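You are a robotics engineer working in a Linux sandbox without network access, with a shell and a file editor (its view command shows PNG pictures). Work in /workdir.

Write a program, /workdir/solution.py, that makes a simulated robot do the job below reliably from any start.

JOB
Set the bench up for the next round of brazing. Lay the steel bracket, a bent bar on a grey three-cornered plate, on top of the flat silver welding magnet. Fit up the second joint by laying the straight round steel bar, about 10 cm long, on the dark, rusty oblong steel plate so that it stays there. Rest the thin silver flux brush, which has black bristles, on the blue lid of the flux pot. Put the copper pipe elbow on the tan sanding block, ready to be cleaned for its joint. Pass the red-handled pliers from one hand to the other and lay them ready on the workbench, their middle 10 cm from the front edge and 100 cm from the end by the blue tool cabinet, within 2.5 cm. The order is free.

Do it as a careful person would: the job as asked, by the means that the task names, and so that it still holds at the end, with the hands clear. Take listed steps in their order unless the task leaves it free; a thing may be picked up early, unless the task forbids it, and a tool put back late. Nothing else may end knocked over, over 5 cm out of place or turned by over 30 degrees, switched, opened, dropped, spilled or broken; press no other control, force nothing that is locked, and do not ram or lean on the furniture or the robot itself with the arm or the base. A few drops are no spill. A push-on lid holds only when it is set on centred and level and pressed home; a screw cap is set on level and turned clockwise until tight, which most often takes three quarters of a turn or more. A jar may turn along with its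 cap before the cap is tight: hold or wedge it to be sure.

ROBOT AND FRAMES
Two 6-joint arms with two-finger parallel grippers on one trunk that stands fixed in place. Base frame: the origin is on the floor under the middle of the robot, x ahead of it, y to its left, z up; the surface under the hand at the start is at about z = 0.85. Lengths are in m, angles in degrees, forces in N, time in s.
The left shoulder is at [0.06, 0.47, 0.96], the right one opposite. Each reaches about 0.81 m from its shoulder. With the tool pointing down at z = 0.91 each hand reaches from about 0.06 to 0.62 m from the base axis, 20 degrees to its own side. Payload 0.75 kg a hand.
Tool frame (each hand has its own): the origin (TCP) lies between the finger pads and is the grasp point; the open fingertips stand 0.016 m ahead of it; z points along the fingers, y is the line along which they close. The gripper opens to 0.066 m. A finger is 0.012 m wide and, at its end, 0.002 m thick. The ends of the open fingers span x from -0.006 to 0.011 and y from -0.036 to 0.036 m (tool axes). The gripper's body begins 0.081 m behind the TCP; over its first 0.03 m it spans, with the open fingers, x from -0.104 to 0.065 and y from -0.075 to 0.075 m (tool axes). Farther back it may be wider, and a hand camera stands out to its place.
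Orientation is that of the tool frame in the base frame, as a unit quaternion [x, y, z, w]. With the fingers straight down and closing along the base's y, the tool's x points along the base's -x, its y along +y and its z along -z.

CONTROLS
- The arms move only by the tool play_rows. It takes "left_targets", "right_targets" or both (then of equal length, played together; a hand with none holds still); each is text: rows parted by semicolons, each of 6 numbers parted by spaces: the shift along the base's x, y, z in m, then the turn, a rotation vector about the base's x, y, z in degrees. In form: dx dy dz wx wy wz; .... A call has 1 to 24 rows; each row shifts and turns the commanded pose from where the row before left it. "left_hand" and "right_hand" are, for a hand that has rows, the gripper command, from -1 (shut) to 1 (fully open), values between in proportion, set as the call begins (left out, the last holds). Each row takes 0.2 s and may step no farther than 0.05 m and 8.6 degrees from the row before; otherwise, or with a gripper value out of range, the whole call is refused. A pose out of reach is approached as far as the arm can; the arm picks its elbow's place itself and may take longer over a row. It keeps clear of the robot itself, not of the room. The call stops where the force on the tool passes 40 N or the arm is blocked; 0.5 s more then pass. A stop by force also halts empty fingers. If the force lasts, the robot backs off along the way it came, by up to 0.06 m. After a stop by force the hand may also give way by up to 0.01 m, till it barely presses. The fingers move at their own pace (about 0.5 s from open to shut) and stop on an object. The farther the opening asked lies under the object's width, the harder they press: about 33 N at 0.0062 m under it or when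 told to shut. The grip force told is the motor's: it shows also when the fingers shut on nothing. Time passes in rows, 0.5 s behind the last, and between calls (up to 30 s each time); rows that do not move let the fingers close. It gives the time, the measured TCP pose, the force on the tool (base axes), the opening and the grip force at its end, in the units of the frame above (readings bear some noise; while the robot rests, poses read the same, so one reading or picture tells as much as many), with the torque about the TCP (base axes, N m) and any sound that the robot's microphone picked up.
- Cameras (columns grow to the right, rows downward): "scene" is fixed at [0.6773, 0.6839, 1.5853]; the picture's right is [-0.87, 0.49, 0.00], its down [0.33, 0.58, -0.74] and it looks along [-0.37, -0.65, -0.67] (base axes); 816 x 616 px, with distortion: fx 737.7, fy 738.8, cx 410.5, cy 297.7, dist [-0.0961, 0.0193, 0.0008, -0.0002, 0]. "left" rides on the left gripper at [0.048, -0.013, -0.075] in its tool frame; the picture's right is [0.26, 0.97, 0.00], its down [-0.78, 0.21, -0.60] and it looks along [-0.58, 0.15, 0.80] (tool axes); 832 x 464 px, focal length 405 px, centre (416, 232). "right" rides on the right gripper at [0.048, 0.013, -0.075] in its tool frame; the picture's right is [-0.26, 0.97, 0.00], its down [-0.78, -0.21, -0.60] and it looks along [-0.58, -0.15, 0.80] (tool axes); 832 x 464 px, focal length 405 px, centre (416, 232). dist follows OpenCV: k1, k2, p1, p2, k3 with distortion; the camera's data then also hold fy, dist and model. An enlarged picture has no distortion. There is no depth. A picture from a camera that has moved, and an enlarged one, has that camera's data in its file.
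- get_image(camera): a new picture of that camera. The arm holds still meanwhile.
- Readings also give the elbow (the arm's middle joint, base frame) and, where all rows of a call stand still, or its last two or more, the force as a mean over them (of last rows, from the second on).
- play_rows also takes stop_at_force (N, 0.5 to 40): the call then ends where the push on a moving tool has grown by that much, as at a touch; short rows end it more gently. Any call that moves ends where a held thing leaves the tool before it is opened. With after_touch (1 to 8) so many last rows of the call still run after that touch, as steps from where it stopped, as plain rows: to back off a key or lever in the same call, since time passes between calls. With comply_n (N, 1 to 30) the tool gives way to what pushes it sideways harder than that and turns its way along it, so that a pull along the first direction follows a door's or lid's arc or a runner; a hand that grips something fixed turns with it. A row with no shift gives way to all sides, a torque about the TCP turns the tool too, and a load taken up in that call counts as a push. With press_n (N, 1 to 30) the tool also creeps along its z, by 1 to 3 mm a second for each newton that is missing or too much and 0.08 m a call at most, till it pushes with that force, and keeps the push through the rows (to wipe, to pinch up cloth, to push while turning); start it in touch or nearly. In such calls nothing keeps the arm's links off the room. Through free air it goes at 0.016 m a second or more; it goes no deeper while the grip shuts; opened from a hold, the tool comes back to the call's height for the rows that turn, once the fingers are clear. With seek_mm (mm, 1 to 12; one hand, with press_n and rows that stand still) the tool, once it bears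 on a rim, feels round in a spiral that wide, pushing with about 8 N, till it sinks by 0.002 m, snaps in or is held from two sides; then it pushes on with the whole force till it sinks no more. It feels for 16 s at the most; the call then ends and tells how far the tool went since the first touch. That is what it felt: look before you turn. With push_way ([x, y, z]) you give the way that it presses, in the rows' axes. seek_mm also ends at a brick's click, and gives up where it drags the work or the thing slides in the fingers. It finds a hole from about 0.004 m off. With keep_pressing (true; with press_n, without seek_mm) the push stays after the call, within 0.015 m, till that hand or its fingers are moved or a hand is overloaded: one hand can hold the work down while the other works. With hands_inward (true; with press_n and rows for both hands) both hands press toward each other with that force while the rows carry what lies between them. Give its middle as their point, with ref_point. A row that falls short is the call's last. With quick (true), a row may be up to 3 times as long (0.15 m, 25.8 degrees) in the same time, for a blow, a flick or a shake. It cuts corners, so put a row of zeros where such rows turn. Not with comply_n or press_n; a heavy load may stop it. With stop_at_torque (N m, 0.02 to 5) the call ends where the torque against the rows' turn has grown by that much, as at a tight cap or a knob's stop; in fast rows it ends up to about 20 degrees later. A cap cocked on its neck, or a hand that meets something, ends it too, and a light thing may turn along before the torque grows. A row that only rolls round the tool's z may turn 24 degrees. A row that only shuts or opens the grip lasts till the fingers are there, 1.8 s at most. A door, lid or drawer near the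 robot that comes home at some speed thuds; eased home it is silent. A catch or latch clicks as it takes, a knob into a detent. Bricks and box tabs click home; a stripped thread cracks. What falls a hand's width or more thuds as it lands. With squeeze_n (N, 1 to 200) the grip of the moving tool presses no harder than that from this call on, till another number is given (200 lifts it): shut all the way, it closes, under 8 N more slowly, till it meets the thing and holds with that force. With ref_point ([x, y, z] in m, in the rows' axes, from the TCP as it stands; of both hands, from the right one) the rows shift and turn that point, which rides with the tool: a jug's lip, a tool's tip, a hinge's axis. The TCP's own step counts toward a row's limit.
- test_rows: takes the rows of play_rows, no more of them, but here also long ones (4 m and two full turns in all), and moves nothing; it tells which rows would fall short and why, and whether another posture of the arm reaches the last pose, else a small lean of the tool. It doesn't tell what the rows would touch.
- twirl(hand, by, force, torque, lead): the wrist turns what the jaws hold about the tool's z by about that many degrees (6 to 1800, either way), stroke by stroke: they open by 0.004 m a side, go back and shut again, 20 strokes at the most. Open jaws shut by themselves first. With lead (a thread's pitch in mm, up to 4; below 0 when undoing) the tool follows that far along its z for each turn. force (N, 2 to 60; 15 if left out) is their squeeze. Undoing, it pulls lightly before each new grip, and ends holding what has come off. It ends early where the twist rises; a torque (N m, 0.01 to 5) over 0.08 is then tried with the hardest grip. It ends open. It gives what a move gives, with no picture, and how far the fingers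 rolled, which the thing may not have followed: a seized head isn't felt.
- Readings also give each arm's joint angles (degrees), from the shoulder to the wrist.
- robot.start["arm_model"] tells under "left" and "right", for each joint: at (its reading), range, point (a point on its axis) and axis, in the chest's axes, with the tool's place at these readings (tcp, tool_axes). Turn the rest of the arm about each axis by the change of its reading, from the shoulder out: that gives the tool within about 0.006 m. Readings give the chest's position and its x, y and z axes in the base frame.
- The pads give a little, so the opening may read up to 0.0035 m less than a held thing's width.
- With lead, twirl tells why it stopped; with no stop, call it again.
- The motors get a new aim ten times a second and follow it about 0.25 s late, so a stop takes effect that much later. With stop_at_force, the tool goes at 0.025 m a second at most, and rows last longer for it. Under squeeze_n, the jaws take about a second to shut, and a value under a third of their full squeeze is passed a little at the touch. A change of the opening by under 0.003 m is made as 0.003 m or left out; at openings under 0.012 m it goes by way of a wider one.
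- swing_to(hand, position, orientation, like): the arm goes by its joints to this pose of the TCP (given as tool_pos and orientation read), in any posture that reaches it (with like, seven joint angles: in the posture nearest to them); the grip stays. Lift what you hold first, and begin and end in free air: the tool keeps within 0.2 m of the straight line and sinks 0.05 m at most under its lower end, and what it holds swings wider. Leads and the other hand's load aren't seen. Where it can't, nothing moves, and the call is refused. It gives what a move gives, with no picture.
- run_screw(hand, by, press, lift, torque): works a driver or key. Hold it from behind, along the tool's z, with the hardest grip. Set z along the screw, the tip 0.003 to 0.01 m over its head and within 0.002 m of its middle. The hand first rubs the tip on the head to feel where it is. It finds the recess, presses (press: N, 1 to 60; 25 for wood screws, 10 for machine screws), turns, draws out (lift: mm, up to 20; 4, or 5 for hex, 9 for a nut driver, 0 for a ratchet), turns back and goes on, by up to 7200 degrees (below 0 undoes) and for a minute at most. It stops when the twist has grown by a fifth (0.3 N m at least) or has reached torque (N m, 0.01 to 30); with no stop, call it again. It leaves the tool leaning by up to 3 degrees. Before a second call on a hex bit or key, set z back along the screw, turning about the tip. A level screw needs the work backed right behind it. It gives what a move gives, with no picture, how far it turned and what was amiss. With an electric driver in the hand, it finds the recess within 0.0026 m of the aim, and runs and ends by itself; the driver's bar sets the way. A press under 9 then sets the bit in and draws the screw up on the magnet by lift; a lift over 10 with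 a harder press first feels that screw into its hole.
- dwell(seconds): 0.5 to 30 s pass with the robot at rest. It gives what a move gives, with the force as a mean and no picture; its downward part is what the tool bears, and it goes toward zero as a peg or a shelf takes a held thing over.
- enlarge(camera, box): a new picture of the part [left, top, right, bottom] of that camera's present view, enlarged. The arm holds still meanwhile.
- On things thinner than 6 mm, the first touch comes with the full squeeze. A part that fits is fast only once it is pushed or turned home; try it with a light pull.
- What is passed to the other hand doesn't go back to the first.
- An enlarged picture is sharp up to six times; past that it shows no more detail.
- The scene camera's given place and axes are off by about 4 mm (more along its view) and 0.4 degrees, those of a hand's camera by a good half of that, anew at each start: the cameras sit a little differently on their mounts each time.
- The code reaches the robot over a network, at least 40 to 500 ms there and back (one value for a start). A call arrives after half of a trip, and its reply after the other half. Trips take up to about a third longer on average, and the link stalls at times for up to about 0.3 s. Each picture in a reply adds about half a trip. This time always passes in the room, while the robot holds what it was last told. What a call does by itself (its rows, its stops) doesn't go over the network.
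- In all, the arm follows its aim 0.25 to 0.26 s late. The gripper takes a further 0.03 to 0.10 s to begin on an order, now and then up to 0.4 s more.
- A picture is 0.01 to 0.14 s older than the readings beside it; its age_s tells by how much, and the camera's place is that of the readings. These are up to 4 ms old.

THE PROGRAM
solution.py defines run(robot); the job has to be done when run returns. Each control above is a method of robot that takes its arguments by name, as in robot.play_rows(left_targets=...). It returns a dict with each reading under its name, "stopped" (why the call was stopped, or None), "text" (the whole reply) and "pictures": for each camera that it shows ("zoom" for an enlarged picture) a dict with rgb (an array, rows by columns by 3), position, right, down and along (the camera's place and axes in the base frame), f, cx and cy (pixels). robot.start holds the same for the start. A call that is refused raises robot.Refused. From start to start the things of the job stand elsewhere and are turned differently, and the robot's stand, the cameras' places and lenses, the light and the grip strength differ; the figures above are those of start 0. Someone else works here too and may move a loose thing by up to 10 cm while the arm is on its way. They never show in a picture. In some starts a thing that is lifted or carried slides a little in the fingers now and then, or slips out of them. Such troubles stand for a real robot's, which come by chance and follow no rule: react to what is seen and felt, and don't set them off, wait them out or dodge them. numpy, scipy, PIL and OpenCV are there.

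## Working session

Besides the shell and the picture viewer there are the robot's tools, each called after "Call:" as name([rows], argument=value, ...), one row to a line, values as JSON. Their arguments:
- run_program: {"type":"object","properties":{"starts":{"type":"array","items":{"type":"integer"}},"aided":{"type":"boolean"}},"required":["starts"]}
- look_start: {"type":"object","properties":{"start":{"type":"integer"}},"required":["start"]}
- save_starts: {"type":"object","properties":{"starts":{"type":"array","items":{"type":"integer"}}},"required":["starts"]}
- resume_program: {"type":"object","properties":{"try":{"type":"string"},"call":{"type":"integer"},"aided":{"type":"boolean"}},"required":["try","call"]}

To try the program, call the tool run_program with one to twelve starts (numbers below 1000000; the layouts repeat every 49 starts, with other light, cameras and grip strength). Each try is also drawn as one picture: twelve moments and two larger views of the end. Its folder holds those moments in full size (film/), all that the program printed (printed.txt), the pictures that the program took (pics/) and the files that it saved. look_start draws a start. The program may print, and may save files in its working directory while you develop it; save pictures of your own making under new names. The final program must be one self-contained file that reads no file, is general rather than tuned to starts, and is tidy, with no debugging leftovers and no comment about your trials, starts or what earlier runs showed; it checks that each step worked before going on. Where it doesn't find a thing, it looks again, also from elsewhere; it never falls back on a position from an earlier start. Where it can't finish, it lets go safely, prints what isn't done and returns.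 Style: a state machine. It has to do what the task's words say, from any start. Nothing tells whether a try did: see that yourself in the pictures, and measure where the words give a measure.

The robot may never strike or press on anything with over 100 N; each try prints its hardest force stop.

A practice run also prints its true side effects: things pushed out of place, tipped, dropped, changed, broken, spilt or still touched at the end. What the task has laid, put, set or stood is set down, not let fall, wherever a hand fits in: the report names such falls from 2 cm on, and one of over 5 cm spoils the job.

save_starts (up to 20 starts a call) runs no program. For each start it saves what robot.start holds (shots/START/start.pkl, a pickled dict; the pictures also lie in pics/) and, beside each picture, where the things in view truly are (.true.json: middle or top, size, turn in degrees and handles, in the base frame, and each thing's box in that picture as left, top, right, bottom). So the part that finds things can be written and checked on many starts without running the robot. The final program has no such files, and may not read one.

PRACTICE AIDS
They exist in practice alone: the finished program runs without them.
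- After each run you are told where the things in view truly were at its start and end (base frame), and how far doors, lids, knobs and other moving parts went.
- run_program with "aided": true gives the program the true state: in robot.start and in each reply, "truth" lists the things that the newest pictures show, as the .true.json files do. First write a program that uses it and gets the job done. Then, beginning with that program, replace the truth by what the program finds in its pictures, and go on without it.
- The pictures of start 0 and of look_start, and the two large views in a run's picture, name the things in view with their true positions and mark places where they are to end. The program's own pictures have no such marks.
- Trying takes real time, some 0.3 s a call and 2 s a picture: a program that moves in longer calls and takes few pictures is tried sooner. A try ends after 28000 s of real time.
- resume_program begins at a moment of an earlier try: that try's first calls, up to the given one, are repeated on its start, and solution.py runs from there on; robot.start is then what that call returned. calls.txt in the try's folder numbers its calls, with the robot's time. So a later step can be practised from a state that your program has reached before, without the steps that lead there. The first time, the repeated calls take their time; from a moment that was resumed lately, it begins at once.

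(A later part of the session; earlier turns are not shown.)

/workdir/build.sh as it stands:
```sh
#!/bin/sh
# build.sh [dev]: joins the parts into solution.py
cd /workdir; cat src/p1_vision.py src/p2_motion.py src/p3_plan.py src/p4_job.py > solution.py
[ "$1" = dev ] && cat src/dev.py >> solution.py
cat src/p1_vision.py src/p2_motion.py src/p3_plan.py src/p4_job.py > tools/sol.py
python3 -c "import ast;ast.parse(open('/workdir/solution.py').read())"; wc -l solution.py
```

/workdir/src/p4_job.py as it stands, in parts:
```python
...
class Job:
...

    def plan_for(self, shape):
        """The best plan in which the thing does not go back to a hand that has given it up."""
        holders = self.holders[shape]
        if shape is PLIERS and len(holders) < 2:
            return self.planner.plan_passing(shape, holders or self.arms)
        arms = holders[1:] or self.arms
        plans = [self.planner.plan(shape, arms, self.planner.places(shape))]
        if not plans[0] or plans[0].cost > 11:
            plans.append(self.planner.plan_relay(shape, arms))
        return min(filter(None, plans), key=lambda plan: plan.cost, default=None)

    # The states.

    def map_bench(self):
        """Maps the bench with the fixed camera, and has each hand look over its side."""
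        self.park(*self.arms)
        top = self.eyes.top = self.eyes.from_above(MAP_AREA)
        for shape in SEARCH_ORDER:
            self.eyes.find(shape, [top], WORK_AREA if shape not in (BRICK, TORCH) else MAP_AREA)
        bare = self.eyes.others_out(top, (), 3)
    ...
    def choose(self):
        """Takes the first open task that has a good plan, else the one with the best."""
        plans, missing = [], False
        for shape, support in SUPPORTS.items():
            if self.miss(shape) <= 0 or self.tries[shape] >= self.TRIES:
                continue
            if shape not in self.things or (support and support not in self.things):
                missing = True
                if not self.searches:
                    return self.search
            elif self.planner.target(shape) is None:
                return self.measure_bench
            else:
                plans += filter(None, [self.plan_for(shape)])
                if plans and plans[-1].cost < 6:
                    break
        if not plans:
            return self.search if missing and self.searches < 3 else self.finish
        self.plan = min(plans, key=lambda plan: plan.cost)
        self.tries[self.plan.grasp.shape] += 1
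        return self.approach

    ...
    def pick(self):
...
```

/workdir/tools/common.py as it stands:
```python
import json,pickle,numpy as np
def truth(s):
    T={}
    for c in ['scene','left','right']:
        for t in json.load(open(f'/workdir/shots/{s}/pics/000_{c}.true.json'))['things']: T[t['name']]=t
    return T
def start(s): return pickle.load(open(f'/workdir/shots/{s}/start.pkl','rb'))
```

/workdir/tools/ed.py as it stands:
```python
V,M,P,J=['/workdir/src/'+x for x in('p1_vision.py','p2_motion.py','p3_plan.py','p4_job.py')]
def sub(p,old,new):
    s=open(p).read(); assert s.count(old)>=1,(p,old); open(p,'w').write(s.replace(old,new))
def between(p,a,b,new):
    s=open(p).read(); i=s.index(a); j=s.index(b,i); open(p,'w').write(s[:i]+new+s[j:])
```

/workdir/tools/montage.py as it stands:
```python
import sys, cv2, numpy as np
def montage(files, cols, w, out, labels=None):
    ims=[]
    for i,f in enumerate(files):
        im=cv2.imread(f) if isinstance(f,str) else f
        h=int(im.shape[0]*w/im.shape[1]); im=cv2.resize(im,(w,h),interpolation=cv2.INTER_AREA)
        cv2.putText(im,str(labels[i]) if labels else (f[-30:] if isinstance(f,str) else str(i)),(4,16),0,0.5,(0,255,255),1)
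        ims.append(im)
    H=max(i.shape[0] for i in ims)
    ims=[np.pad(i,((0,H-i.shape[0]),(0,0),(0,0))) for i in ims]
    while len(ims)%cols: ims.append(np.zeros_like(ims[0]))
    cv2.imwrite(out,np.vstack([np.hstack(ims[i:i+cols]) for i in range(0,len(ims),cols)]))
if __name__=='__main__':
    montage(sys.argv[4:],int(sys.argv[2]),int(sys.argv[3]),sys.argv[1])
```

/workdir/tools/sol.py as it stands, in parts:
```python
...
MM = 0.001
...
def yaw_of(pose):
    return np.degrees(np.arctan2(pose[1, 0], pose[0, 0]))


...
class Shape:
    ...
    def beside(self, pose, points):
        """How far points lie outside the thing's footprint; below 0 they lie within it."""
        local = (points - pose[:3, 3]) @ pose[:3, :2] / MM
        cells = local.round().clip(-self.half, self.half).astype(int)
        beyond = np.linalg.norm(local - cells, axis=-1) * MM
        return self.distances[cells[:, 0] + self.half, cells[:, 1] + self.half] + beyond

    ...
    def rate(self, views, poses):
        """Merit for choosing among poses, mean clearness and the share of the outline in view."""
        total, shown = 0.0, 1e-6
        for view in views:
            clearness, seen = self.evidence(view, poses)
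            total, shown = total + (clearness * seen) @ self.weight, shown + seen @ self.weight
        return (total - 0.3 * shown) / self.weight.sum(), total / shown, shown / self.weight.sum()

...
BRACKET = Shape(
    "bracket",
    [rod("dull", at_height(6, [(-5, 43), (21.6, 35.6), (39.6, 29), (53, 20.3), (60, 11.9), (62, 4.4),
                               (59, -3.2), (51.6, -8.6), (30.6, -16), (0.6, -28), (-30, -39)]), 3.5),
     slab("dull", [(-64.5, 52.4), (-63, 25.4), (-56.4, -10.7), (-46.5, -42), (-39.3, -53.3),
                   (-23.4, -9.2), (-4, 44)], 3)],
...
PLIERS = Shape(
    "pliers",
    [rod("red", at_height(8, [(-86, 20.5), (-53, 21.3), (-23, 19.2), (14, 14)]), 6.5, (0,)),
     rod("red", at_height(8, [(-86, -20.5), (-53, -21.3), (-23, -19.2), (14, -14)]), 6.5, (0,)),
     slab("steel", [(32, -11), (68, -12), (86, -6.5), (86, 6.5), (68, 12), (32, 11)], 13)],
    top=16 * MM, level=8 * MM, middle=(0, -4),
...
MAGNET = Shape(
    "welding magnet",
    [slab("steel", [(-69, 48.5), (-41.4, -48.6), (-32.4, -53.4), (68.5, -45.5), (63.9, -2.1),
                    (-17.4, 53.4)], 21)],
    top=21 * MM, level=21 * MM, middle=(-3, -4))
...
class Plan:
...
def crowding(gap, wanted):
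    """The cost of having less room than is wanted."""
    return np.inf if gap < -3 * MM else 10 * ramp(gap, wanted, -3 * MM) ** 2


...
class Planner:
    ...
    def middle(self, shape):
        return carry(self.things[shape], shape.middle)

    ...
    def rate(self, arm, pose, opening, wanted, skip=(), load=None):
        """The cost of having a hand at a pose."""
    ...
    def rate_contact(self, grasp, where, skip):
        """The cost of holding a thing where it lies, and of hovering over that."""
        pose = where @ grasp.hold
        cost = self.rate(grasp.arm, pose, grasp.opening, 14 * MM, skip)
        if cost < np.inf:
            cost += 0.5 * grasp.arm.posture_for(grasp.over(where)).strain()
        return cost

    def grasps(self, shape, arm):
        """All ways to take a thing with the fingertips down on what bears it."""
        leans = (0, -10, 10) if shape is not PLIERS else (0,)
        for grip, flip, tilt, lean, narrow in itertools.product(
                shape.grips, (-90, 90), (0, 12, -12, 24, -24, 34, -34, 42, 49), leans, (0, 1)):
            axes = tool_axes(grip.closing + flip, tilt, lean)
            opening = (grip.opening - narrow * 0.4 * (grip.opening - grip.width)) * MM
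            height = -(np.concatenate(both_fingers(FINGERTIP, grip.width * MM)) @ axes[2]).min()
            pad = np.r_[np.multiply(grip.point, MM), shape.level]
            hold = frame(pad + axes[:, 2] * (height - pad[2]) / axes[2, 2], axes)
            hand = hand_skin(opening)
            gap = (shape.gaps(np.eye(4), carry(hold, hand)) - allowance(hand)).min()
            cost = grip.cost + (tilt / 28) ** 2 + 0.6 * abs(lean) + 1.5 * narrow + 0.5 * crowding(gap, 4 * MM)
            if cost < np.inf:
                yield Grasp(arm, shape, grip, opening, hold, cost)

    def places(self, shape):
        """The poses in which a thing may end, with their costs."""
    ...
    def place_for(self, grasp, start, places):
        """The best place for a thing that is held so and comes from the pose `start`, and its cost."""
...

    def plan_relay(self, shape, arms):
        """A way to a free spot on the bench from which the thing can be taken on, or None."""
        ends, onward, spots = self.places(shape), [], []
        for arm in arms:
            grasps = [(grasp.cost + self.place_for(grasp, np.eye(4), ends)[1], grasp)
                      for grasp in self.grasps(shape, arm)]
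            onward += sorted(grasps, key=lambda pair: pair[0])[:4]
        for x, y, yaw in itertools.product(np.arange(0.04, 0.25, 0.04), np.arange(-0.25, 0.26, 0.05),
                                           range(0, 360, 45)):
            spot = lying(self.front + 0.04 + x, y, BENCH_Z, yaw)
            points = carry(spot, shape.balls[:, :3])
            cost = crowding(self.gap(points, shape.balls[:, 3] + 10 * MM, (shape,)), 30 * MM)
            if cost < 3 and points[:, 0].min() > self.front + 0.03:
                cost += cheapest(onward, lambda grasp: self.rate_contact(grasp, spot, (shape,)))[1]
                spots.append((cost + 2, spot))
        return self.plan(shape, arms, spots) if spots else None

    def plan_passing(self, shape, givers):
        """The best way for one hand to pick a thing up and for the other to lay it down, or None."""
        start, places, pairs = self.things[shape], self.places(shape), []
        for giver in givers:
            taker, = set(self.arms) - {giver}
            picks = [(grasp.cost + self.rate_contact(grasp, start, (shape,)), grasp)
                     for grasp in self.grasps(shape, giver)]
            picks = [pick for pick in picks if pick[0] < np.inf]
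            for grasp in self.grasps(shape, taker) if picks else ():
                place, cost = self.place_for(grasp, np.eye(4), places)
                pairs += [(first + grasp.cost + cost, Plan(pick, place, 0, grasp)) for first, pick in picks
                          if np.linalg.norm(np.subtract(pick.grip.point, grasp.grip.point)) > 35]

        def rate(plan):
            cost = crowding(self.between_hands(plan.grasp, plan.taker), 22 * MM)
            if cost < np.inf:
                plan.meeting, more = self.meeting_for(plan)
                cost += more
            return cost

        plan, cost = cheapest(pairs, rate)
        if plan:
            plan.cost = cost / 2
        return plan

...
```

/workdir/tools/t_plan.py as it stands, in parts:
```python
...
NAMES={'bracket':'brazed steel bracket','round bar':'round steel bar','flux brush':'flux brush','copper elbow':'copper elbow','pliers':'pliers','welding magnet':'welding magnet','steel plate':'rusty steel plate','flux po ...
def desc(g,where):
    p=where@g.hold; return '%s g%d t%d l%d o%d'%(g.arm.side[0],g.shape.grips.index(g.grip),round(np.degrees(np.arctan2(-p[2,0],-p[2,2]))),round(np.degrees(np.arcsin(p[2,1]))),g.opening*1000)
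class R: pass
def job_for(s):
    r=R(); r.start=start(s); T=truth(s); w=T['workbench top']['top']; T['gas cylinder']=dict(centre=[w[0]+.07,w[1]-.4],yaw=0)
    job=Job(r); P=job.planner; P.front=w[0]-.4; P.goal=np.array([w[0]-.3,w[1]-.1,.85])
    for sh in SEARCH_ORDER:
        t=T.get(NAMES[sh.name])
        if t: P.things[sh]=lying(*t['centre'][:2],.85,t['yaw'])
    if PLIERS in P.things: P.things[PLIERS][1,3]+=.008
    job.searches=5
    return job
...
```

```bash
cd /workdir/tools && cat > /tmp/q1.py <<'EOF'
import sys; sys.path.insert(0,'/workdir/tools')
from t_plan import *
for s in (7,12,20,36,26,28,30):
    job=job_for(s); P=job.planner; arms=job.arms
    job.tries[PLIERS]=99
    while job.choose()==job.approach:
        pl=job.plan; P.things[pl.grasp.shape]=pl.place
    sh=PLIERS
    print(s,'goal',P.goal.round(3),'pliers',P.things[sh][:2,3].round(3),round(yaw_of(P.things[sh])), 'near goal',[(k.name,round(k.beside(v,P.goal[None])[0]*1000)) for k,v in P.things.items() if k.beside(v,P.goal[None])[0]<.13])
    for a in arms[:1]:
        pl=P.places(sh)
        ends=sorted([(g.cost+P.place_for(g,np.eye(4),pl)[1],desc(g,np.eye(4))) for g in P.grasps(sh,a)])
        print('  place',[('%.1f'%c,d) for c,d in ends if c<np.inf][:8])
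EOF
python3 /tmp/q1.py; python3 - <<'EOF'
import sys; sys.path.insert(0,'/workdir/tools')
from common import truth
for s in (7,12,20):
    print(s,{k:(v.get('centre') or v.get('top')) for k,v in truth(s).items()})
EOF
```

```text
7 goal [ 0.3  -0.2   0.85] pliers [ 0.453 -0.342] 0 near goal [('bracket', 2)]
  place []
12 goal [ 0.3  -0.25  0.85] pliers [ 0.653 -0.331] 0 near goal []
  place [('5.3', 'l g2 t42 l0 o66'), ('5.6', 'l g1 t49 l0 o66'), ('6.2', 'l g2 t49 l0 o66'), ('7.4', 'l g2 t42 l0 o61'), ('7.6', 'l g1 t49 l0 o60'), ('8.2', 'l g2 t49 l0 o61')]
20 goal [ 0.3  -0.2   0.85] pliers [ 0.521 -0.446] 0 near goal [('flux pot', 128), ('welding magnet', 91), ('bracket', 87), ('flux brush', 96)]
  place [('3.1', 'l g1 t42 l0 o66'), ('3.1', 'l g1 t34 l0 o66'), ('3.4', 'l g0 t42 l0 o66'), ('3.6', 'l g2 t34 l0 o66'), ('3.9', 'l g1 t-34 l0 o66'), ('3.9', 'l g2 t-34 l0 o66'), ('4.2', 'l g2 t42 l0 o66'), ('4.3', 'l g0 t49 l0 o66')]
36 goal [ 0.3  -0.2   0.85] pliers [ 0.49  -0.456] 0 near goal []
  place [('3.1', 'l g1 t34 l0 o66'), ('3.1', 'l g1 t42 l0 o66'), ('3.3', 'l g0 t42 l0 o66'), ('3.6', 'l g2 t34 l0 o66'), ('3.9', 'l g1 t-34 l0 o66'), ('3.9', 'l g2 t-34 l0 o66'), ('4.0', 'l g3 t42 l0 o66'), ('4.2', 'l g2 t42 l0 o66')]
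26 goal [ 0.3  -0.2   0.85] pliers [ 0.552 -0.376] 0 near goal []
  place [('3.1', 'l g1 t34 l0 o66'), ('3.1', 'l g1 t42 l0 o66'), ('3.3', 'l g0 t42 l0 o66'), ('3.6', 'l g2 t34 l0 o66'), ('3.9', 'l g1 t-34 l0 o66'), ('3.9', 'l g2 t-34 l0 o66'), ('4.0', 'l g3 t42 l0 o66'), ('4.2', 'l g2 t42 l0 o66')]
28 goal [ 0.35 -0.2   0.85] pliers [ 0.54  -0.431] 0 near goal [('welding magnet', 92), ('bracket', 79), ('flux brush', 125)]
  place [('3.7', 'l g1 t42 l0 o66'), ('4.3', 'l g2 t42 l0 o66'), ('4.6', 'l g1 t49 l0 o66'), ('4.8', 'l g2 t34 l0 o66'), ('5.3', 'l g2 t-34 l0 o66'), ('5.6', 'l g2 t49 l0 o66'), ('5.7', 'l g1 t42 l0 o60'), ('6.0', 'l g0 t49 l0 o66')]
30 goal [ 0.35 -0.2   0.85] pliers [ 0.628 -0.274] 0 near goal []
  place [('3.4', 'l g1 t42 l0 o66'), ('4.3', 'l g2 t42 l0 o66'), ('4.3', 'l g2 t34 l0 o66'), ('4.6', 'l g1 t49 l0 o66'), ('4.7', 'l g1 t34 l0 o66'), ('4.8', 'l g0 t42 l0 o66'), ('5.0', 'l g0 t49 l0 o66'), ('5.3', 'l g2 t-34 l0 o66')]
7 {'brazed steel bracket': [0.307, -0.148, 0.855], 'welding magnet top': [0.44, -0.061, 0.871], 'round steel bar': [0.353, 0.366, 0.853], 'rusty steel plate': [0.42, 0.257, 0.851], 'flux brush': [0.25, 0.119, 0.854], 'flux pot lid': [0.38, 0.099, 0.893], 'copper elbow': [0.533, 0.241, 0.862], 'sanding block': [0.484, 0.078, 0.865], 'pliers': [0.453, -0.35, 0.858], 'workbench top': [0.6, -0.1, 0.85], 'steel strip': [0.615, 0.384, 0.915], 'fire brick': [0.64, 0.339, 0.882], 'flux pot': [0.38, 0.099, 0.873], 'short bar offcut': [0.595, 0.164, 0.853], 'brass brazing rod': [0.682, 0.344, 0.915]}
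12 {'brazed steel bracket': [0.389, -0.281, 0.855], 'welding magnet top': [0.557, -0.21, 0.871], 'round steel bar': [0.365, 0.088, 0.853], 'rusty steel plate': [0.464, 0.153, 0.851], 'flux brush': [0.39, -0.027, 0.854], 'flux pot lid': [0.497, -0.05, 0.893], 'copper elbow': [0.645, 0.138, 0.862], 'sanding block': [0.627, -0.05, 0.865], 'pliers': [0.653, -0.339, 0.858], 'workbench top': [0.6, -0.15, 0.85], 'flux pot': [0.497, -0.05, 0.873], 'welding magnet': [0.561, -0.213, 0.861], 'steel strip': [0.732, 0.235, 0.915], 'short bar offcut': [0.712, 0.015, 0.853], 'gas knob': [0.658, -0.513, 1.18]}
20 {'brazed steel bracket': [0.255, -0.232, 0.855], 'welding magnet top': [0.44, -0.224, 0.871], 'round steel bar': [0.26, 0.161, 0.853], 'rusty steel plate': [0.352, 0.125, 0.851], 'flux brush': [0.305, -0.071, 0.854], 'flux pot lid': [0.38, -0.064, 0.893], 'copper elbow': [0.482, 0.134, 0.862], 'sanding block': [0.551, -0.102, 0.865], 'pliers': [0.521, -0.454, 0.858], 'workbench top': [0.6, -0.1, 0.85], 'flux pot': [0.38, -0.064, 0.873], 'welding magnet': [0.444, -0.227, 0.861], 'steel strip': [0.615, 0.221, 0.915], 'short bar offcut': [0.595, 0.001, 0.853], 'fire brick': [0.64, 0.176, 0.882]}
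```

```bash
cd /workdir && cat > /tmp/e2.py <<'EOF'
import sys; sys.path.insert(0,'/workdir/tools')
from ed import *
between(P,'    def plan_relay(self, shape, arms):','        for x, y, yaw in itertools.product(np.arange(0.04','''    def onward(self, shape, arms):
        """The grasps, with their costs, by which a thing is best laid down where it is to end."""
        ends, best = self.places(shape), []
        for arm in arms:
            grasps = [(grasp.cost + self.place_for(grasp, np.eye(4), ends)[1], grasp)
                      for grasp in self.grasps(shape, arm)]
            best += sorted(grasps, key=lambda pair: pair[0])[:4]
        return best

    def plan_relay(self, shape, arms, onward):
        """A way to a free spot on the bench at which one of the onward grasps can be made, or None."""
        spots = []
''')
between(P,'    def plan_passing(self, shape, givers):','        def rate(plan):','''    def plan_passing(self, shape, giver, start=None):
        """The best way for one hand to hold a thing and for the other to lay it down, or None."""
        taker, = set(self.arms) - {giver}
        picks = [(grasp.cost + (0 if start is None else self.rate_contact(grasp, start, (shape,))), grasp)
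                 for grasp in self.grasps(shape, giver)]
        picks, places, pairs = [pick for pick in picks if pick[0] < np.inf], self.places(shape), []
        for grasp in self.grasps(shape, taker) if picks else ():
            place, cost = self.place_for(grasp, np.eye(4), places)
            pairs += [(first + grasp.cost + cost, Plan(pick, place, 0, grasp)) for first, pick in picks
                      if np.linalg.norm(pick.pad - grasp.pad) > 35 * MM]

''')
sub(P,"            plan.cost = cost / 2\n","            plan.cost = cost\n")
sub(P,"cost = grip.cost + (tilt / 28) ** 2 + 0.6 * abs(lean) + 1.5 * narrow + 0.5 * crowding(gap, 4 * MM)",
"""cost = (grip.cost + (tilt / 28) ** 2 + 3 * (tilt > 45) + 0.6 * abs(lean) + 1.5 * narrow
                    + 0.5 * crowding(gap, 4 * MM))""")
between(J,'    def plan_for(self, shape):','    # The states.','''    def plan_for(self, shape):
        """The best plan in which the thing does not go back to a hand that has given it up."""
        planner, holders = self.planner, self.holders[shape]
        passing = shape is PLIERS and len(holders) < 2
        arms = (holders if passing else holders[1:]) or self.arms
        if passing:
            plans = [planner.plan_passing(shape, arm, self.things[shape]) for arm in arms]
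        else:
            plans = [planner.plan(shape, arms, planner.places(shape))]
        if not any(plan and plan.cost < 10 for plan in plans):
            if passing:
                for plan in filter(None, [planner.plan_passing(shape, arm) for arm in arms]):
                    plans.append(planner.plan_relay(shape, [plan.grasp.arm], [(plan.cost, plan.grasp)]))
            else:
                plans.append(planner.plan_relay(shape, arms, planner.onward(shape, arms)))
        return min(filter(None, plans), key=lambda plan: plan.cost, default=None)

''')
sub(J,"if plans and plans[-1].cost < 6:","if plans and plans[-1].cost < 7:")
sub('/workdir/tools/t_plan.py',"g.opening*1000)","g.opening*1000)+(' x%+.1f'%g.hold[0,2] if g.shape is BRACKET else '')")
sub('/workdir/tools/t_plan.py',"        t=T.get(NAMES[sh.name])\n","        t=T.get(NAMES[sh.name])\n        if sh is MAGNET and not t: t=dict(centre=np.add(T['welding magnet top'].get('top') or T['welding magnet top']['centre'],[.004,-.003,0]),yaw=0)\n")
EOF
python3 /tmp/e2.py && ./build.sh dev && cd tools && (python3 t_plan.py $(seq 0 19) > /tmp/tp_a.txt & python3 t_plan.py $(seq 20 39) > /tmp/tp_b.txt; wait; cat /tmp/tp_a.txt /tmp/tp_b.txt | sed 's/ l0//g; s/ o66//g; s/ o24//g; s/ o44//g; s/ |  bar [^|]*//; s/| rush [^|O]*//; s/ h45 d19//')
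```

```text
1755 solution.py
Still running in the background as job /tmp/bash_jobs.1000/63afa43c437f (pid 4562).
```

```bash
cat /tmp/bash_jobs.1000/63afa43c437f/stdout /tmp/bash_jobs.1000/63afa43c437f/stderr
```

```text
1755 solution.py
0  | cket 6.2 r g0 t34 x-0.5| lbow 6.3 l g0 t0 RELAY | lbow 2.0 l g1 t34 | iers 6.2 r g2 t-24 > l g3 t42 
1  | cket 5.4 r g0 t12 x-0.2| lbow 1.3 l g0 t12 | iers 5.7 r g3 t-24 > l g2 t42 
2  | cket 5.2 l g0 t34 x-0.5| lbow 0.2 l g0 t12 | iers 7.7 r g2 t34 > l g3 t-34 5s 
3  | cket 4.6 r g0 t12 x-0.2| iers 7.2 r g3 t-24 > l g2 t42 | lbow 9.6 l g1 t34 l10 3s 
4  | cket 3.8 r g0 t12 x-0.2| lbow 4.9 l g0 t42 | iers 5.7 r g3 t-24 > l g2 t42 
5  | cket 4.6 r g0 t12 x-0.2| lbow 0.9 l g1 t24 | iers 5.7 r g3 t-24 > l g2 t42 
6 | lbow 5.5 l g0 t42 | cket 9.9 r g0 t42 x-0.7 | iers 7.0 r g2 t42 > l g3 t-24 9s 
7  | cket 4.8 r g0 t12 x-0.2| lbow 1.2 l g0 t12 | iers 5.7 r g3 t-24 > l g2 t42 
8  | cket 5.5 r g0 t34 x-0.5| lbow 2.8 l g0 t34 | iers 6.1 r g2 t-24 > l g3 t42 
9  | cket 4.4 r g0 t24 x-0.4| lbow 2.5 l g0 t34 | iers 5.9 r g3 t-24 > l g2 t42 
10 | lbow 4.0 l g1 t42 | iers 6.1 r g2 t-24 > l g3 t42 | cket 7.9 r g0 t34 x-0.5 12s 
11  | cket 5.2 r g0 t24 x-0.4| lbow 2.2 l g0 t34 | iers 5.7 r g3 t-24 > l g2 t42 
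12  | cket 4.6 r g0 t24 x-0.4| lbow 8.7 l g1 t42 RELAY | lbow 4.0 r g0 t42 | iers 9.7 r g1 t12 RELAY | iers 7.0 r g3 t-24 > l g2 t42 150s 
13 | lbow 4.9 l g1 t42 | cket 7.1 r g0 t42 x-0.7 | iers 8.1 r g2 t-34 > l g3 t-34 15s 
14  | cket 4.1 r g0 t12 x-0.2| lbow 2.0 l g0 t24 | iers 5.7 r g3 t-24 > l g2 t42 
15  | cket 4.8 r g0 t12 x-0.2| lbow 2.8 l g0 t34 | iers 5.7 r g3 t-24 > l g2 t42 
16  | cket 4.3 r g0 t12 x-0.2| iers 7.3 r g3 t-24 > l g2 t42 | lbow 7.8 l g0 t24 4s 
17  | cket 5.7 r g0 t34 x-0.5| iers 6.6 r g2 t-24 > l g3 t42 | lbow 12.5 l g0 t-12 l10 RELAY | lbow 3.6 l g1 t42 20s 
18  | cket 4.4 r g0 t24 x-0.4| lbow 6.3 l g0 t12 | iers 7.9 r g3 t-24 > l g2 t42 8s 
19  | cket 5.8 r g0 t34 x-0.5| iers 6.2 r g2 t-24 > l g3 t42 | lbow 11.2 l g0 t-12 RELAY | lbow 2.2 l g1 t34 22s 
20  | cket 4.6 r g0 t12 x-0.2| lbow 6.9 l g1 t12 RELAY | lbow 4.1 r g1 t34 | iers 8.6 r g0 t12 RELAY | iers 5.7 r g3 t-24 > l g2 t42 107s 
21  | cket 5.4 r g0 t34 x-0.5| lbow 1.5 l g1 t34 | iers 6.0 r g2 t-24 > l g3 t42 
22 | lbow 3.5 l g1 t42 | cket 7.9 r g0 t34 x-0.5 | iers 6.0 r g2 t-24 > l g3 t42 70s 
23 | lbow 2.6 l g1 t34 | iers 6.1 r g2 t-34 > l g3 t34 | cket 12.0 r g0 t0 x-0.0 RELAY | cket 5.7 r g0 t34 x-0.5 61s 
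24  | cket 5.0 r g0 t24 x-0.4| lbow 1.2 l g1 t24 | iers 6.1 r g2 t-24 > l g3 t42 
25 | lbow 5.4 l g1 t12 RELAY | lbow 3.1 l g1 t42 | cket 9.0 r g0 t24 x-0.4 | iers 6.2 r g2 t-24 > l g3 t42 22s 
26  | cket 4.9 r g0 t24 x-0.4| lbow 2.8 l g1 t34 | iers 8.2 r g2 t-24 > l g3 t42 9s 
27  | cket 6.9 r g0 t42 x-0.7| lbow 5.7 l g1 t42 | iers 6.1 r g2 t-34 > l g3 t-34 
28  | cket 4.3 r g0 t24 x-0.4| lbow 5.5 l g1 t12 RELAY | lbow 2.0 r g1 t34 | iers 8.7 r g0 t0 RELAY | iers 5.9 r g3 t-24 > l g2 t42 111s 
29  | cket 4.1 r g0 t12 x-0.2| lbow 4.1 l g1 t34 | iers 5.8 r g3 t-24 > l g2 t42 
30  | cket 5.9 r g0 t24 x-0.4| lbow 6.5 l g0 t24 RELAY | lbow 2.9 r g0 t42 | iers 8.6 r g0 t12 RELAY | iers 5.9 r g3 t-24 > l g2 t42 96s 
31 | lbow 5.3 l g0 t42 | cket 9.4 r g0 t34 x-0.5 | iers 6.1 r g2 t-34 > l g3 t-34 69s 
32  | cket 4.6 r g0 t12 x-0.2| iers 7.0 r g3 t-24 > l g2 t42 | lbow 11.9 l g1 t12 l10 RELAY | lbow 1.5 r g1 t24 28s 
33  | cket 5.1 r g0 t24 x-0.4| lbow 0.8 l g1 t24 | iers 5.7 r g3 t-24 > l g2 t42 
34  | cket 5.6 l g0 t34 x-0.5| lbow 0.6 l g1 t12 | iers 5.5 r g3 t-24 > l g2 t42 
35  | cket 6.0 r g0 t34 x-0.5| lbow 2.7 l g1 t42 | iers 6.1 r g2 t-34 > l g3 t-34 
36  | cket 4.9 r g0 t24 x-0.4| lbow 3.9 l g0 t34 | iers 7.7 r g0 t0 RELAY | iers 5.7 r g3 t-24 > l g2 t42 96s 
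37  | cket 5.1 r g0 t24 x-0.4| lbow 1.7 l g1 t34 | iers 7.5 r g2 t-24 > l g3 t42 7s 
38 | lbow 6.4 l g0 t42 | cket 11.9 r g0 t12 x-0.2 RELAY | cket 7.0 r g0 t42 x-0.7 | iers 6.1 r g2 t-34 > l g3 t-34 79s 
39 | iers 6.3 r g2 t-24 > l g3 t42 | lbow 9.5 l g0 t42 | cket 12.6 l g0 t34 x-0.5 RELAY | cket 7.2 r g0 t42 x-0.7 40s 
```

```bash
cd /workdir && cat > /tmp/e3.py <<'EOF'
import sys; sys.path.insert(0,'/workdir/tools')
from ed import *
sub(J,'''        if passing:
            plans = [planner.plan_passing(shape, arm, self.things[shape]) for arm in arms]
''','''        if passing:
            arms = [arm for arm in arms if np.linalg.norm(planner.middle(shape) - arm.shoulder) < 0.78]
            plans = [planner.plan_passing(shape, arm, self.things[shape]) for arm in arms]
''')
sub(P,'''        leans = (0, -10, 10) if shape is not PLIERS else (0,)
''','''        leans, narrowings = ((0,), (0,)) if shape is PLIERS else ((0, -10, 10), (0, 1))
''')
sub(P,"leans, (0, 1)):","leans, narrowings):")
EOF
python3 /tmp/e3.py && ./build.sh dev && cd tools && python3 t_plan.py 12 22 | sed 's/ l0//g; s/ o66//g; s/ o24//g; s/ o44//g'
```

```text
1756 solution.py
12  | cket 4.6 r g0 t24 x-0.4 |  bar 0.2 l g0 t0 o26 | rush 0.8 r g0 t24 o26 | lbow 8.7 l g1 t42 RELAY | lbow 4.0 r g0 t42 | iers 9.7 r g1 t12 RELAY | iers 7.0 r g3 t-24 > l g2 t42 h45 d19 13s 
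22  |  bar 0.1 l g0 t0 o26 | lbow 3.5 l g1 t42 | rush 1.4 l g0 t24 o26 | cket 7.9 r g0 t34 x-0.5 | iers 6.0 r g2 t-24 > l g3 t42 h45 d19 21s 
```

Call:
run_program(starts=[2,5,7,8,20,23], aided=true)

```text
start 2: the program ran to its end; ended at 450 s after 303 calls; force stops 0; side effects: none; picture: runs/016_start2/film.png
truly, at the start (base frame, m): brazed steel bracket middle [0.294, -0.035, 0.855], turned 96.0 degrees; welding magnet top top [0.44, -0.055, 0.871], turned -120.0 degrees; round steel bar middle [0.247, 0.426, 0.853], turned 180.0 degrees; rusty steel plate middle [0.43, 0.381, 0.851], turned -11.0 degrees; flux brush middle [0.25, 0.125, 0.854], turned -90.0 degrees; flux pot lid middle [0.38, 0.105, 0.893], turned -90.0 degrees; copper elbow middle [0.491, 0.277, 0.862], turned 10.0 degrees; sanding block middle [0.489, 0.122, 0.865], turned 60.0 degrees; pliers middle [0.431, -0.166, 0.858], turned 0.0 degrees; workbench top top [0.6, -0.05, 0.85], turned -90.0 degrees; welding magnet middle [0.444, -0.058, 0.861], turned -90.0 degrees; flux pot middle [0.38, 0.105, 0.873], turned -90.0 degrees; steel strip middle [0.617, 0.295, 0.915], turned -96.0 degrees; short bar offcut middle [0.595, 0.17, 0.853], turned -28.0 degrees; steel strip middle [0.615, 0.39, 0.915], turned -85.0 degrees; fire brick middle [0.64, 0.345, 0.882], turned -86.0 degrees
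truly, at the end (base frame, m): brazed steel bracket middle [0.442, -0.047, 0.876], turned 95.0 degrees; welding magnet top top [0.44, -0.055, 0.871], turned -120.0 degrees; round steel bar middle [0.421, 0.377, 0.856], turned -161.0 degrees; rusty steel plate middle [0.43, 0.381, 0.851], turned -11.0 degrees; flux brush middle [0.38, 0.103, 0.903], turned -93.0 degrees; flux pot lid middle [0.381, 0.104, 0.893], turned -90.0 degrees; copper elbow middle [0.487, 0.126, 0.892], turned 6.0 degrees; sanding block middle [0.491, 0.121, 0.865], turned 59.0 degrees; pliers middle [0.305, -0.154, 0.858], turned 90.0 degrees; workbench top top [0.6, -0.05, 0.85], turned -90.0 degrees; flux pot middle [0.381, 0.104, 0.873], turned -90.0 degrees; welding magnet middle [0.444, -0.058, 0.861], turned -90.0 degrees
The bench is set up.
goal [ 0.3    -0.1555  0.85  ] calls 303

start 5: the program ran to its end; ended at 344 s after 255 calls; force stops 0; side effects: none; picture: runs/016_start5/film.png
truly, at the start (base frame, m): brazed steel bracket middle [0.266, -0.101, 0.855], turned -123.0 degrees; welding magnet top top [0.44, -0.088, 0.871], turned -120.0 degrees; round steel bar middle [0.376, 0.179, 0.853], turned -22.0 degrees; rusty steel plate middle [0.432, 0.319, 0.851], turned 86.0 degrees; flux brush middle [0.255, 0.057, 0.854], turned -34.0 degrees; flux pot lid middle [0.38, 0.072, 0.893], turned -90.0 degrees; copper elbow middle [0.522, 0.215, 0.862], turned -52.0 degrees; sanding block middle [0.492, 0.046, 0.865], turned -165.0 degrees; pliers middle [0.455, -0.313, 0.858], turned 0.0 degrees; workbench top top [0.6, -0.1, 0.85], turned -90.0 degrees; flux pot middle [0.38, 0.072, 0.873], turned -90.0 degrees; welding magnet middle [0.444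, -0.091, 0.861], turned -90.0 degrees; short bar offcut middle [0.595, 0.137, 0.853], turned -28.0 degrees; steel strip middle [0.617, 0.262, 0.915], turned -96.0 degrees; steel strip middle [0.615, 0.357, 0.915], turned -85.0 degrees; fire brick middle [0.64, 0.312, 0.882], turned -86.0 degrees
truly, at the end (base frame, m): brazed steel bracket middle [0.427, -0.091, 0.876], turned -106.0 degrees; welding magnet top top [0.44, -0.088, 0.871], turned -120.0 degrees; round steel bar middle [0.434, 0.319, 0.856], turned -54.0 degrees; rusty steel plate middle [0.432, 0.319, 0.851], turned 86.0 degrees; flux brush middle [0.383, 0.073, 0.903], turned -61.0 degrees; flux pot lid middle [0.38, 0.072, 0.893], turned -90.0 degrees; copper elbow middle [0.492, 0.049, 0.892], turned -42.0 degrees; sanding block middle [0.493, 0.045, 0.865], turned -165.0 degrees; pliers middle [0.294, -0.205, 0.858], turned -50.0 degrees; workbench top top [0.6, -0.1, 0.85], turned -90.0 degrees; flux pot middle [0.38, 0.072, 0.873], turned -90.0 degrees; welding magnet middle [0.444, -0.091, 0.861], turned -90.0 degrees
truly, parts that move: gas knob turns from 0 (shut) to 180 (open) degrees: 0 at the start, 0 to 0 on the way, 0 at the end
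pick: the left hand closed to 0 mm, not on the flux brush
The bench is set up.
goal [ 0.3    -0.2073  0.85  ] calls 255

start 7: the program ran to its end; ended at 447 s after 268 calls; force stops 0; side effects: none; picture: runs/016_start7/film.png
truly, at the start (base frame, m): brazed steel bracket middle [0.307, -0.148, 0.855], turned -81.0 degrees; welding magnet top top [0.44, -0.061, 0.871], turned -120.0 degrees; round steel bar middle [0.353, 0.366, 0.853], turned -137.0 degrees; rusty steel plate middle [0.42, 0.257, 0.851], turned 173.0 degrees; flux brush middle [0.25, 0.119, 0.854], turned -90.0 degrees; flux pot lid middle [0.38, 0.099, 0.893], turned -90.0 degrees; copper elbow middle [0.533, 0.241, 0.862], turned 170.0 degrees; sanding block middle [0.484, 0.078, 0.865], turned -96.0 degrees; pliers middle [0.453, -0.35, 0.858], turned 0.0 degrees; workbench top top [0.6, -0.1, 0.85], turned -90.0 degrees; steel strip middle [0.617, 0.289, 0.915], turned -96.0 degrees; steel strip middle [0.615, 0.384, 0.915], turned -85.0 degrees; fire brick middle [0.64, 0.339, 0.882], turned -86.0 degrees; flux pot middle [0.38, 0.099, 0.873], turned -90.0 degrees; short bar offcut middle [0.595, 0.164, 0.853], turned -28.0 degrees; brass brazing rod middle [0.682, 0.344, 0.915], turned -86.0 degrees
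truly, at the end (base frame, m): brazed steel bracket middle [0.443, -0.064, 0.876], turned -85.0 degrees; welding magnet top top [0.44, -0.061, 0.871], turned -120.0 degrees; round steel bar middle [0.422, 0.261, 0.856], turned -146.0 degrees; rusty steel plate middle [0.42, 0.257, 0.851], turned 173.0 degrees; flux brush middle [0.384, 0.096, 0.903], turned -90.0 degrees; flux pot lid middle [0.381, 0.098, 0.893], turned -90.0 degrees; copper elbow middle [0.49, 0.078, 0.892], turned 53.0 degrees; sanding block middle [0.485, 0.078, 0.865], turned -96.0 degrees; pliers middle [0.299, -0.204, 0.858], turned -50.0 degrees; workbench top top [0.6, -0.1, 0.85], turned -90.0 degrees; flux pot middle [0.381, 0.098, 0.873], turned -90.0 degrees; welding magnet middle [0.444, -0.064, 0.861], turned -90.0 degrees
truly, parts that move: gas knob turns from 0 (shut) to 180 (open) degrees: 0 at the start, 0 to 0 on the way, 0 at the end
pick: the right arm stopped: stopped in row 10 (right hand): the held thing left the tool; the commanded pose is now the measured one
The bench is set up.
goal [ 0.309  -0.2017  0.85  ] calls 268

start 8: the program ran to its end; ended at 369 s after 237 calls; force stops 0; side effects: none; picture: runs/016_start8/film.png
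truly, at the start (base frame, m): brazed steel bracket middle [0.257, -0.071, 0.855], turned -71.0 degrees; welding magnet top top [0.539, -0.06, 0.871], turned -120.0 degrees; round steel bar middle [0.269, 0.313, 0.853], turned 82.0 degrees; rusty steel plate middle [0.451, 0.29, 0.851], turned -170.0 degrees; flux brush middle [0.238, 0.097, 0.854], turned 61.0 degrees; flux pot lid middle [0.479, 0.1, 0.893], turned -90.0 degrees; copper elbow middle [0.625, 0.185, 0.862], turned 55.0 degrees; sanding block middle [0.609, 0.1, 0.865], turned 0.0 degrees; pliers middle [0.627, -0.196, 0.858], turned 0.0 degrees; workbench top top [0.6, 0.0, 0.85], turned -90.0 degrees; flux pot middle [0.479, 0.1, 0.873], turned -90.0 degrees; welding magnet middle [0.543, -0.063, 0.861], turned -90.0 degrees; short bar offcut middle [0.694, 0.165, 0.853], turned -28.0 degrees; steel strip middle [0.716, 0.29, 0.915], turned -96.0 degrees; gas knob middle [0.658, -0.363, 1.18], turned to 0.0 degrees (shut 0.0, open 180.0); gas cylinder middle [0.67, -0.4, 0.988], turned 18.0 degrees
truly, at the end (base frame, m): brazed steel bracket middle [0.526, -0.062, 0.876], turned -105.0 degrees; welding magnet top top [0.539, -0.06, 0.871], turned -120.0 degrees; round steel bar middle [0.453, 0.287, 0.856], turned 50.0 degrees; rusty steel plate middle [0.451, 0.29, 0.851], turned -170.0 degrees; flux brush middle [0.481, 0.103, 0.903], turned 95.0 degrees; flux pot lid middle [0.479, 0.099, 0.893], turned -90.0 degrees; copper elbow middle [0.613, 0.101, 0.892], turned 77.0 degrees; sanding block middle [0.609, 0.1, 0.865], turned 0.0 degrees; pliers middle [0.303, -0.108, 0.858], turned 58.0 degrees; workbench top top [0.6, 0.0, 0.85], turned -90.0 degrees; flux pot middle [0.479, 0.099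, 0.873], turned -90.0 degrees
truly, parts that move: gas knob turns from 0 (shut) to 180 (open) degrees: 0 at the start, 0 to 0 on the way, 0 at the end; igniter button slides from 0 (shut) to 6 (open) mm: -0 at the start, -0 to -0 on the way, -0 at the end
The bench is set up.
goal [ 0.304  -0.0995  0.85  ] calls 237

start 20: the program ran to its end; ended at 417 s after 313 calls; force stops 0; side effects: none; picture: runs/016_start20/film.png
truly, at the start (base frame, m): brazed steel bracket middle [0.255, -0.232, 0.855], turned 166.0 degrees; welding magnet top top [0.44, -0.224, 0.871], turned -120.0 degrees; round steel bar middle [0.26, 0.161, 0.853], turned 128.0 degrees; rusty steel plate middle [0.352, 0.125, 0.851], turned 92.0 degrees; flux brush middle [0.305, -0.071, 0.854], turned -86.0 degrees; flux pot lid middle [0.38, -0.064, 0.893], turned -90.0 degrees; copper elbow middle [0.482, 0.134, 0.862], turned -40.0 degrees; sanding block middle [0.551, -0.102, 0.865], turned -11.0 degrees; pliers middle [0.521, -0.454, 0.858], turned 0.0 degrees; workbench top top [0.6, -0.1, 0.85], turned -90.0 degrees; flux pot middle [0.38, -0.064, 0.873], turned -90.0 degrees; welding magnet middle [0.444, -0.227, 0.861], turned -90.0 degrees; steel strip middle [0.617, 0.126, 0.915], turned -96.0 degrees; short bar offcut middle [0.595, 0.001, 0.853], turned -28.0 degrees; steel strip middle [0.615, 0.221, 0.915], turned -85.0 degrees; fire brick middle [0.64, 0.176, 0.882], turned -86.0 degrees
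truly, at the end (base frame, m): brazed steel bracket middle [0.439, -0.218, 0.876], turned 134.0 degrees; welding magnet top top [0.44, -0.224, 0.871], turned -120.0 degrees; round steel bar middle [0.349, 0.123, 0.856], turned 122.0 degrees; rusty steel plate middle [0.352, 0.125, 0.851], turned 92.0 degrees; flux brush middle [0.38, -0.065, 0.903], turned -89.0 degrees; flux pot lid middle [0.38, -0.065, 0.893], turned -90.0 degrees; copper elbow middle [0.549, -0.101, 0.892], turned 90.0 degrees; sanding block middle [0.551, -0.101, 0.865], turned -11.0 degrees; pliers middle [0.3, -0.203, 0.858], turned -49.0 degrees; workbench top top [0.6, -0.1, 0.85], turned -90.0 degrees; welding magnet middle [0.444, -0.227, 0.861], turned -90.0 degrees; flux pot middle [0.38, -0.065, 0.873], turned -90.0 degrees
truly, parts that move: gas knob turns from 0 (shut) to 180 (open) degrees: 0 at the start, 0 to 0 on the way, 0 at the end
pick: the left hand closed to 0 mm, not on the round bar
The bench is set up.
goal [ 0.291  -0.2073  0.85  ] calls 313

start 23: the program ran to its end; ended at 486 s after 314 calls; force stops 0; side effects: none; picture: runs/016_start23/film.png
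truly, at the start (base frame, m): brazed steel bracket middle [0.415, -0.092, 0.855], turned -4.0 degrees; welding magnet top top [0.544, -0.06, 0.871], turned -120.0 degrees; round steel bar middle [0.315, 0.345, 0.853], turned -137.0 degrees; rusty steel plate middle [0.477, 0.259, 0.851], turned -72.0 degrees; flux brush middle [0.43, 0.161, 0.854], turned 172.0 degrees; flux pot lid middle [0.484, 0.1, 0.893], turned -90.0 degrees; copper elbow middle [0.591, 0.36, 0.862], turned -17.0 degrees; sanding block middle [0.614, 0.1, 0.865], turned 0.0 degrees; pliers middle [0.452, -0.216, 0.858], turned 0.0 degrees; workbench top top [0.6, 0.0, 0.85], turned -90.0 degrees; welding magnet middle [0.548, -0.063, 0.861], turned -90.0 degrees; flux pot middle [0.484, 0.1, 0.873], turned -90.0 degrees; gas knob middle [0.658, -0.363, 1.18], turned to 0.0 degrees (shut 0.0, open 180.0)
truly, at the end (base frame, m): brazed steel bracket middle [0.526, -0.065, 0.876], turned -105.0 degrees; welding magnet top top [0.544, -0.06, 0.871], turned -120.0 degrees; round steel bar middle [0.477, 0.259, 0.856], turned -112.0 degrees; rusty steel plate middle [0.477, 0.259, 0.851], turned -72.0 degrees; flux brush middle [0.485, 0.103, 0.903], turned 146.0 degrees; flux pot lid middle [0.486, 0.101, 0.893], turned -91.0 degrees; copper elbow middle [0.622, 0.104, 0.892], turned -29.0 degrees; sanding block middle [0.614, 0.1, 0.865], turned 0.0 degrees; pliers middle [0.304, -0.106, 0.858], turned 99.0 degrees; workbench top top [0.6, 0.0, 0.85], turned -90.0 degrees; flux pot middle [0.486, 0.101, 0.873], turned -91.0 degrees
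truly, parts that move: gas knob turns from 0 (shut) to 180 (open) degrees: 0 at the start, 0 to 0 on the way, 0 at the end
pick: the left hand closed to 0 mm, not on the flux brush
The bench is set up.
goal [ 0.298  -0.0889  0.85  ] calls 314
```

```bash
cd /workdir && python3 tools/loads.py runs/016_start* | grep -v "round bar\|brush" | cut -c1-130; for s in 5 20 23; do echo "--- $s"; grep -v "reg doubt\|learn\|plan " runs/016_start$s/log.txt | grep -B12 -A10 MISHAP | cut -c1-150; done
```

```text
016_start2 42 bracket l grip(12,39) t34 F33 w5.3 tilt 1 dyaw 4 d [3. 2. 2.]
016_start2 152 copper elbow l grip(12,17) t12 F32 w23.3 tilt 3 dyaw -4 d [-1. -0.  6.]
016_start2 276 pliers r grip(-57,0) t34 F32 w54.1 tilt 4 dyaw 0 d [-1. -8. -9.]
016_start2 286 pliers l grip(13,0) t-34 F32 w47.3 tilt 3 dyaw 0 d [  3. -10.  -1.]
016_start20 41 bracket r grip(6,40) t12 F33 w5.3 tilt 0 dyaw 4 d [ -0. -12.   2.]
016_start20 148 copper elbow l grip(-17,-12) t12 F32 w23.8 tilt 1 dyaw 10 d [19.  2. -2.]
016_start20 189 copper elbow r grip(-21,-12) t42 F33 w23.2 tilt 24 dyaw 1 d [ 10. -10. -15.]
016_start20 286 pliers r grip(8,0) t-24 F34 w48.2 tilt 1 dyaw -1 d [-0.  7.  3.]
016_start20 296 pliers l grip(-57,0) t42 F33 w54.2 tilt 1 dyaw -0 d [ 1.  6. -1.]
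016_start23 79 copper elbow l grip(-19,-12) t24 F22 w24.4 tilt 1 dyaw 11 d [12.  1.  2.]
016_start23 141 pliers r grip(-55,0) t-34 F22 w54.5 tilt 2 dyaw -0 d [-16.  -7.  -6.]
016_start23 151 pliers l grip(11,-0) t34 F21 w47.4 tilt 2 dyaw -1 d [-15. -10.  -4.]
016_start23 259 bracket r grip(3,41) t0 F22 w5.3 tilt 2 dyaw 4 d [  4. -14.  -6.]
016_start23 298 bracket r grip(12,39) t34 F22 w5.3 tilt 4 dyaw 4 d [12. 10. -6.]
016_start5 36 bracket r grip(6,40) t12 F20 w5.6 tilt 1 dyaw 4 d [-1.  1. -5.]
016_start5 106 copper elbow l grip(-19,-12) t24 F20 w23.6 tilt 2 dyaw 1 d [ 1.  2. -3.]
016_start5 160 pliers r grip(8,0) t-24 F20 w48.0 tilt 2 dyaw -1 d [-4. -4. -4.]
016_start5 171 pliers l grip(-60,0) t42 F20 w54.2 tilt 1 dyaw -0 d [-5. -5. -0.]
016_start7 70 bracket r grip(9,40) t24 F33 w5.3 tilt 0 dyaw 4 d [-3. -1. -1.]
016_start7 153 copper elbow l grip(12,17) t12 F33 w23.2 tilt 5 dyaw -2 d [-1.  5. -4.]
016_start7 209 pliers r grip(8,0) t-24 F33 w48.0 tilt 0 dyaw 1 d [ -4. -17.  -0.]
016_start7 219 pliers l grip(-59,0) t42 F33 w54.2 tilt 14 dyaw -0 d [ -6. -11. -14.]
016_start8 38 bracket r grip(12,39) t34 F28 w5.3 tilt 1 dyaw 5 d [-1.  1. -1.]
016_start8 115 copper elbow l grip(12,20) t34 F27 w23.5 tilt 2 dyaw -3 d [-3.  0.  0.]
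016_start8 175 pliers r grip(-54,0) t-24 F28 w54.3 tilt 0 dyaw -1 d [-2. -7. -5.]
016_start8 185 pliers l grip(10,-0) t42 F28 w47.5 tilt 1 dyaw -1 d [-6. -8. -4.]
--- 5
185| == survey t=260 cpu=42
186| == choose t=260 cpu=43
186| == approach t=260 cpu=43
189|   again flux brush c0.79 s0.94 d3.3
189|   again flux brush c0.79 s0.94 d3.3
189|   search flux brush c0.79 s0.94 m0.46 (254.0 53.4 0.0 y-33)
189|  follow flux brush moved 3.3 (253.8 53.5 0.0 y-33)
189| == pick t=266 cpu=44
192|   again flux brush c0.00 s0.00 d7.2
192|  follow flux brush moved 0.0 (253.8 53.5 0.0 y-33)
198|  touch l off -1.1 -0.5 2.5 / -0.3 -0.1 -0.1 F [0.4, -3.5, 15.9] calls 6
200|  grip l 0 -> 0.0 15.8
200| !! MISHAP the left hand closed to 0 mm, not on the flux brush
200| == recover t=278 cpu=44
202| == survey t=283 cpu=44
205|   again flux brush c0.05 s0.69 d8.7
206|   again flux brush c0.06 s0.81 d6.7
215|   search flux brush c0.82 s1.00 m0.52 (265.4 -7.0 0.0 y-34)
215| == choose t=286 cpu=50
215| == approach t=286 cpu=50
218|   again flux brush c0.78 s0.81 d1.6
218|   again flux brush c0.78 s0.81 d1.6
218|   search flux brush c0.80 s0.81 m0.41 (252.3 3.1 0.0 y146)
--- 20
62| == choose t=95 cpu=28
62| == approach t=95 cpu=28
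65|   again round bar c0.80 s1.00 d6.4
65|   again round bar c0.80 s1.00 d6.4
65|   search round bar c0.80 s1.00 m0.50 (248.6 147.8 0.0 y128)
65|   search round bar c0.43 s1.00 m0.13 (342.4 117.7 3.0 y105)
65|  follow round bar moved 6.5 (248.6 147.8 0.0 y128)
65| == pick t=101 cpu=28
68|   again round bar c0.06 s0.21 d6.6
68|  follow round bar moved 0.0 (248.6 147.8 0.0 y128)
73|  touch l off 0.9 0.2 1.0 / -0.2 -0.3 -0.0 F [0.7, -2.8, 14.3] calls 5
75|  grip l 0 -> 0.0 26.4
75| !! MISHAP the left hand closed to 0 mm, not on the round bar
75| == recover t=112 cpu=28
77| == survey t=116 cpu=28
80|   again flux brush c0.48 s1.00 d1.6
81|   again flux brush c0.60 s1.00 d1.0
81|   again copper elbow c0.51 s1.00 d0.2
82|   again copper elbow c0.71 s1.00 d0.0
82|   again round bar c0.03 s1.00 d9.7
83|   again round bar c0.03 s1.00 d8.3
92|   search round bar c0.72 s1.00 m0.42 (241.3 204.7 0.0 y128)
92| == choose t=119 cpu=33
--- 23
170|   again round bar c0.64 s1.00 d0.0
170| == choose t=278 cpu=87
170| == approach t=278 cpu=98
173|   again flux brush c0.75 s0.88 d1.0
173|   again flux brush c0.75 s0.88 d1.0
173|   search flux brush c0.75 s0.88 m0.39 (426.2 169.6 0.0 y172)
173|  follow flux brush moved 1.2 (426.2 169.6 0.0 y172)
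173| == pick t=295 cpu=98
176|   again flux brush c0.04 s0.13 d8.8
176|  follow flux brush moved 0.0 (426.2 169.6 0.0 y172)
183|  touch l off -0.1 -0.4 -1.3 / 0.1 0.1 -0.3 F [2.3, -1.5, 15.0] calls 7
185|  grip l 0 -> 0.0 16.7
185| !! MISHAP the left hand closed to 0 mm, not on the flux brush
185| == recover t=308 cpu=99
187| == survey t=312 cpu=99
190|   again flux brush c0.04 s0.69 d3.2
191|   again flux brush c0.04 s0.69 d4.0
191|   again bracket c0.48 s1.00 d0.1
192|   again bracket c0.64 s1.00 d0.0
192|   again round bar c0.54 s1.00 d1.1
193|   again round bar c0.64 s1.00 d0.0
202|   search flux brush c0.80 s1.00 m0.50 (335.8 208.2 0.0 y168)
202| == choose t=315 cpu=105
```

```bash
cd /workdir && ls runs/016_start5/fit | grep "^19\|^18"; ls runs/016_start20/fit | grep "^06"; python3 tools/montage.py /tmp/m.png 2 620 runs/016_start5/fit/189_*brush.jpg runs/016_start5/fit/192_*brush.jpg runs/016_start20/fit/068_*.jpg runs/016_start23/fit/176_*.jpg
```

```text
185_030_pliers.jpg
185_031_pliers.jpg
189_032_brush.jpg
192_033_brush.jpg
065_009_bar.jpg
068_010_bar.jpg
```

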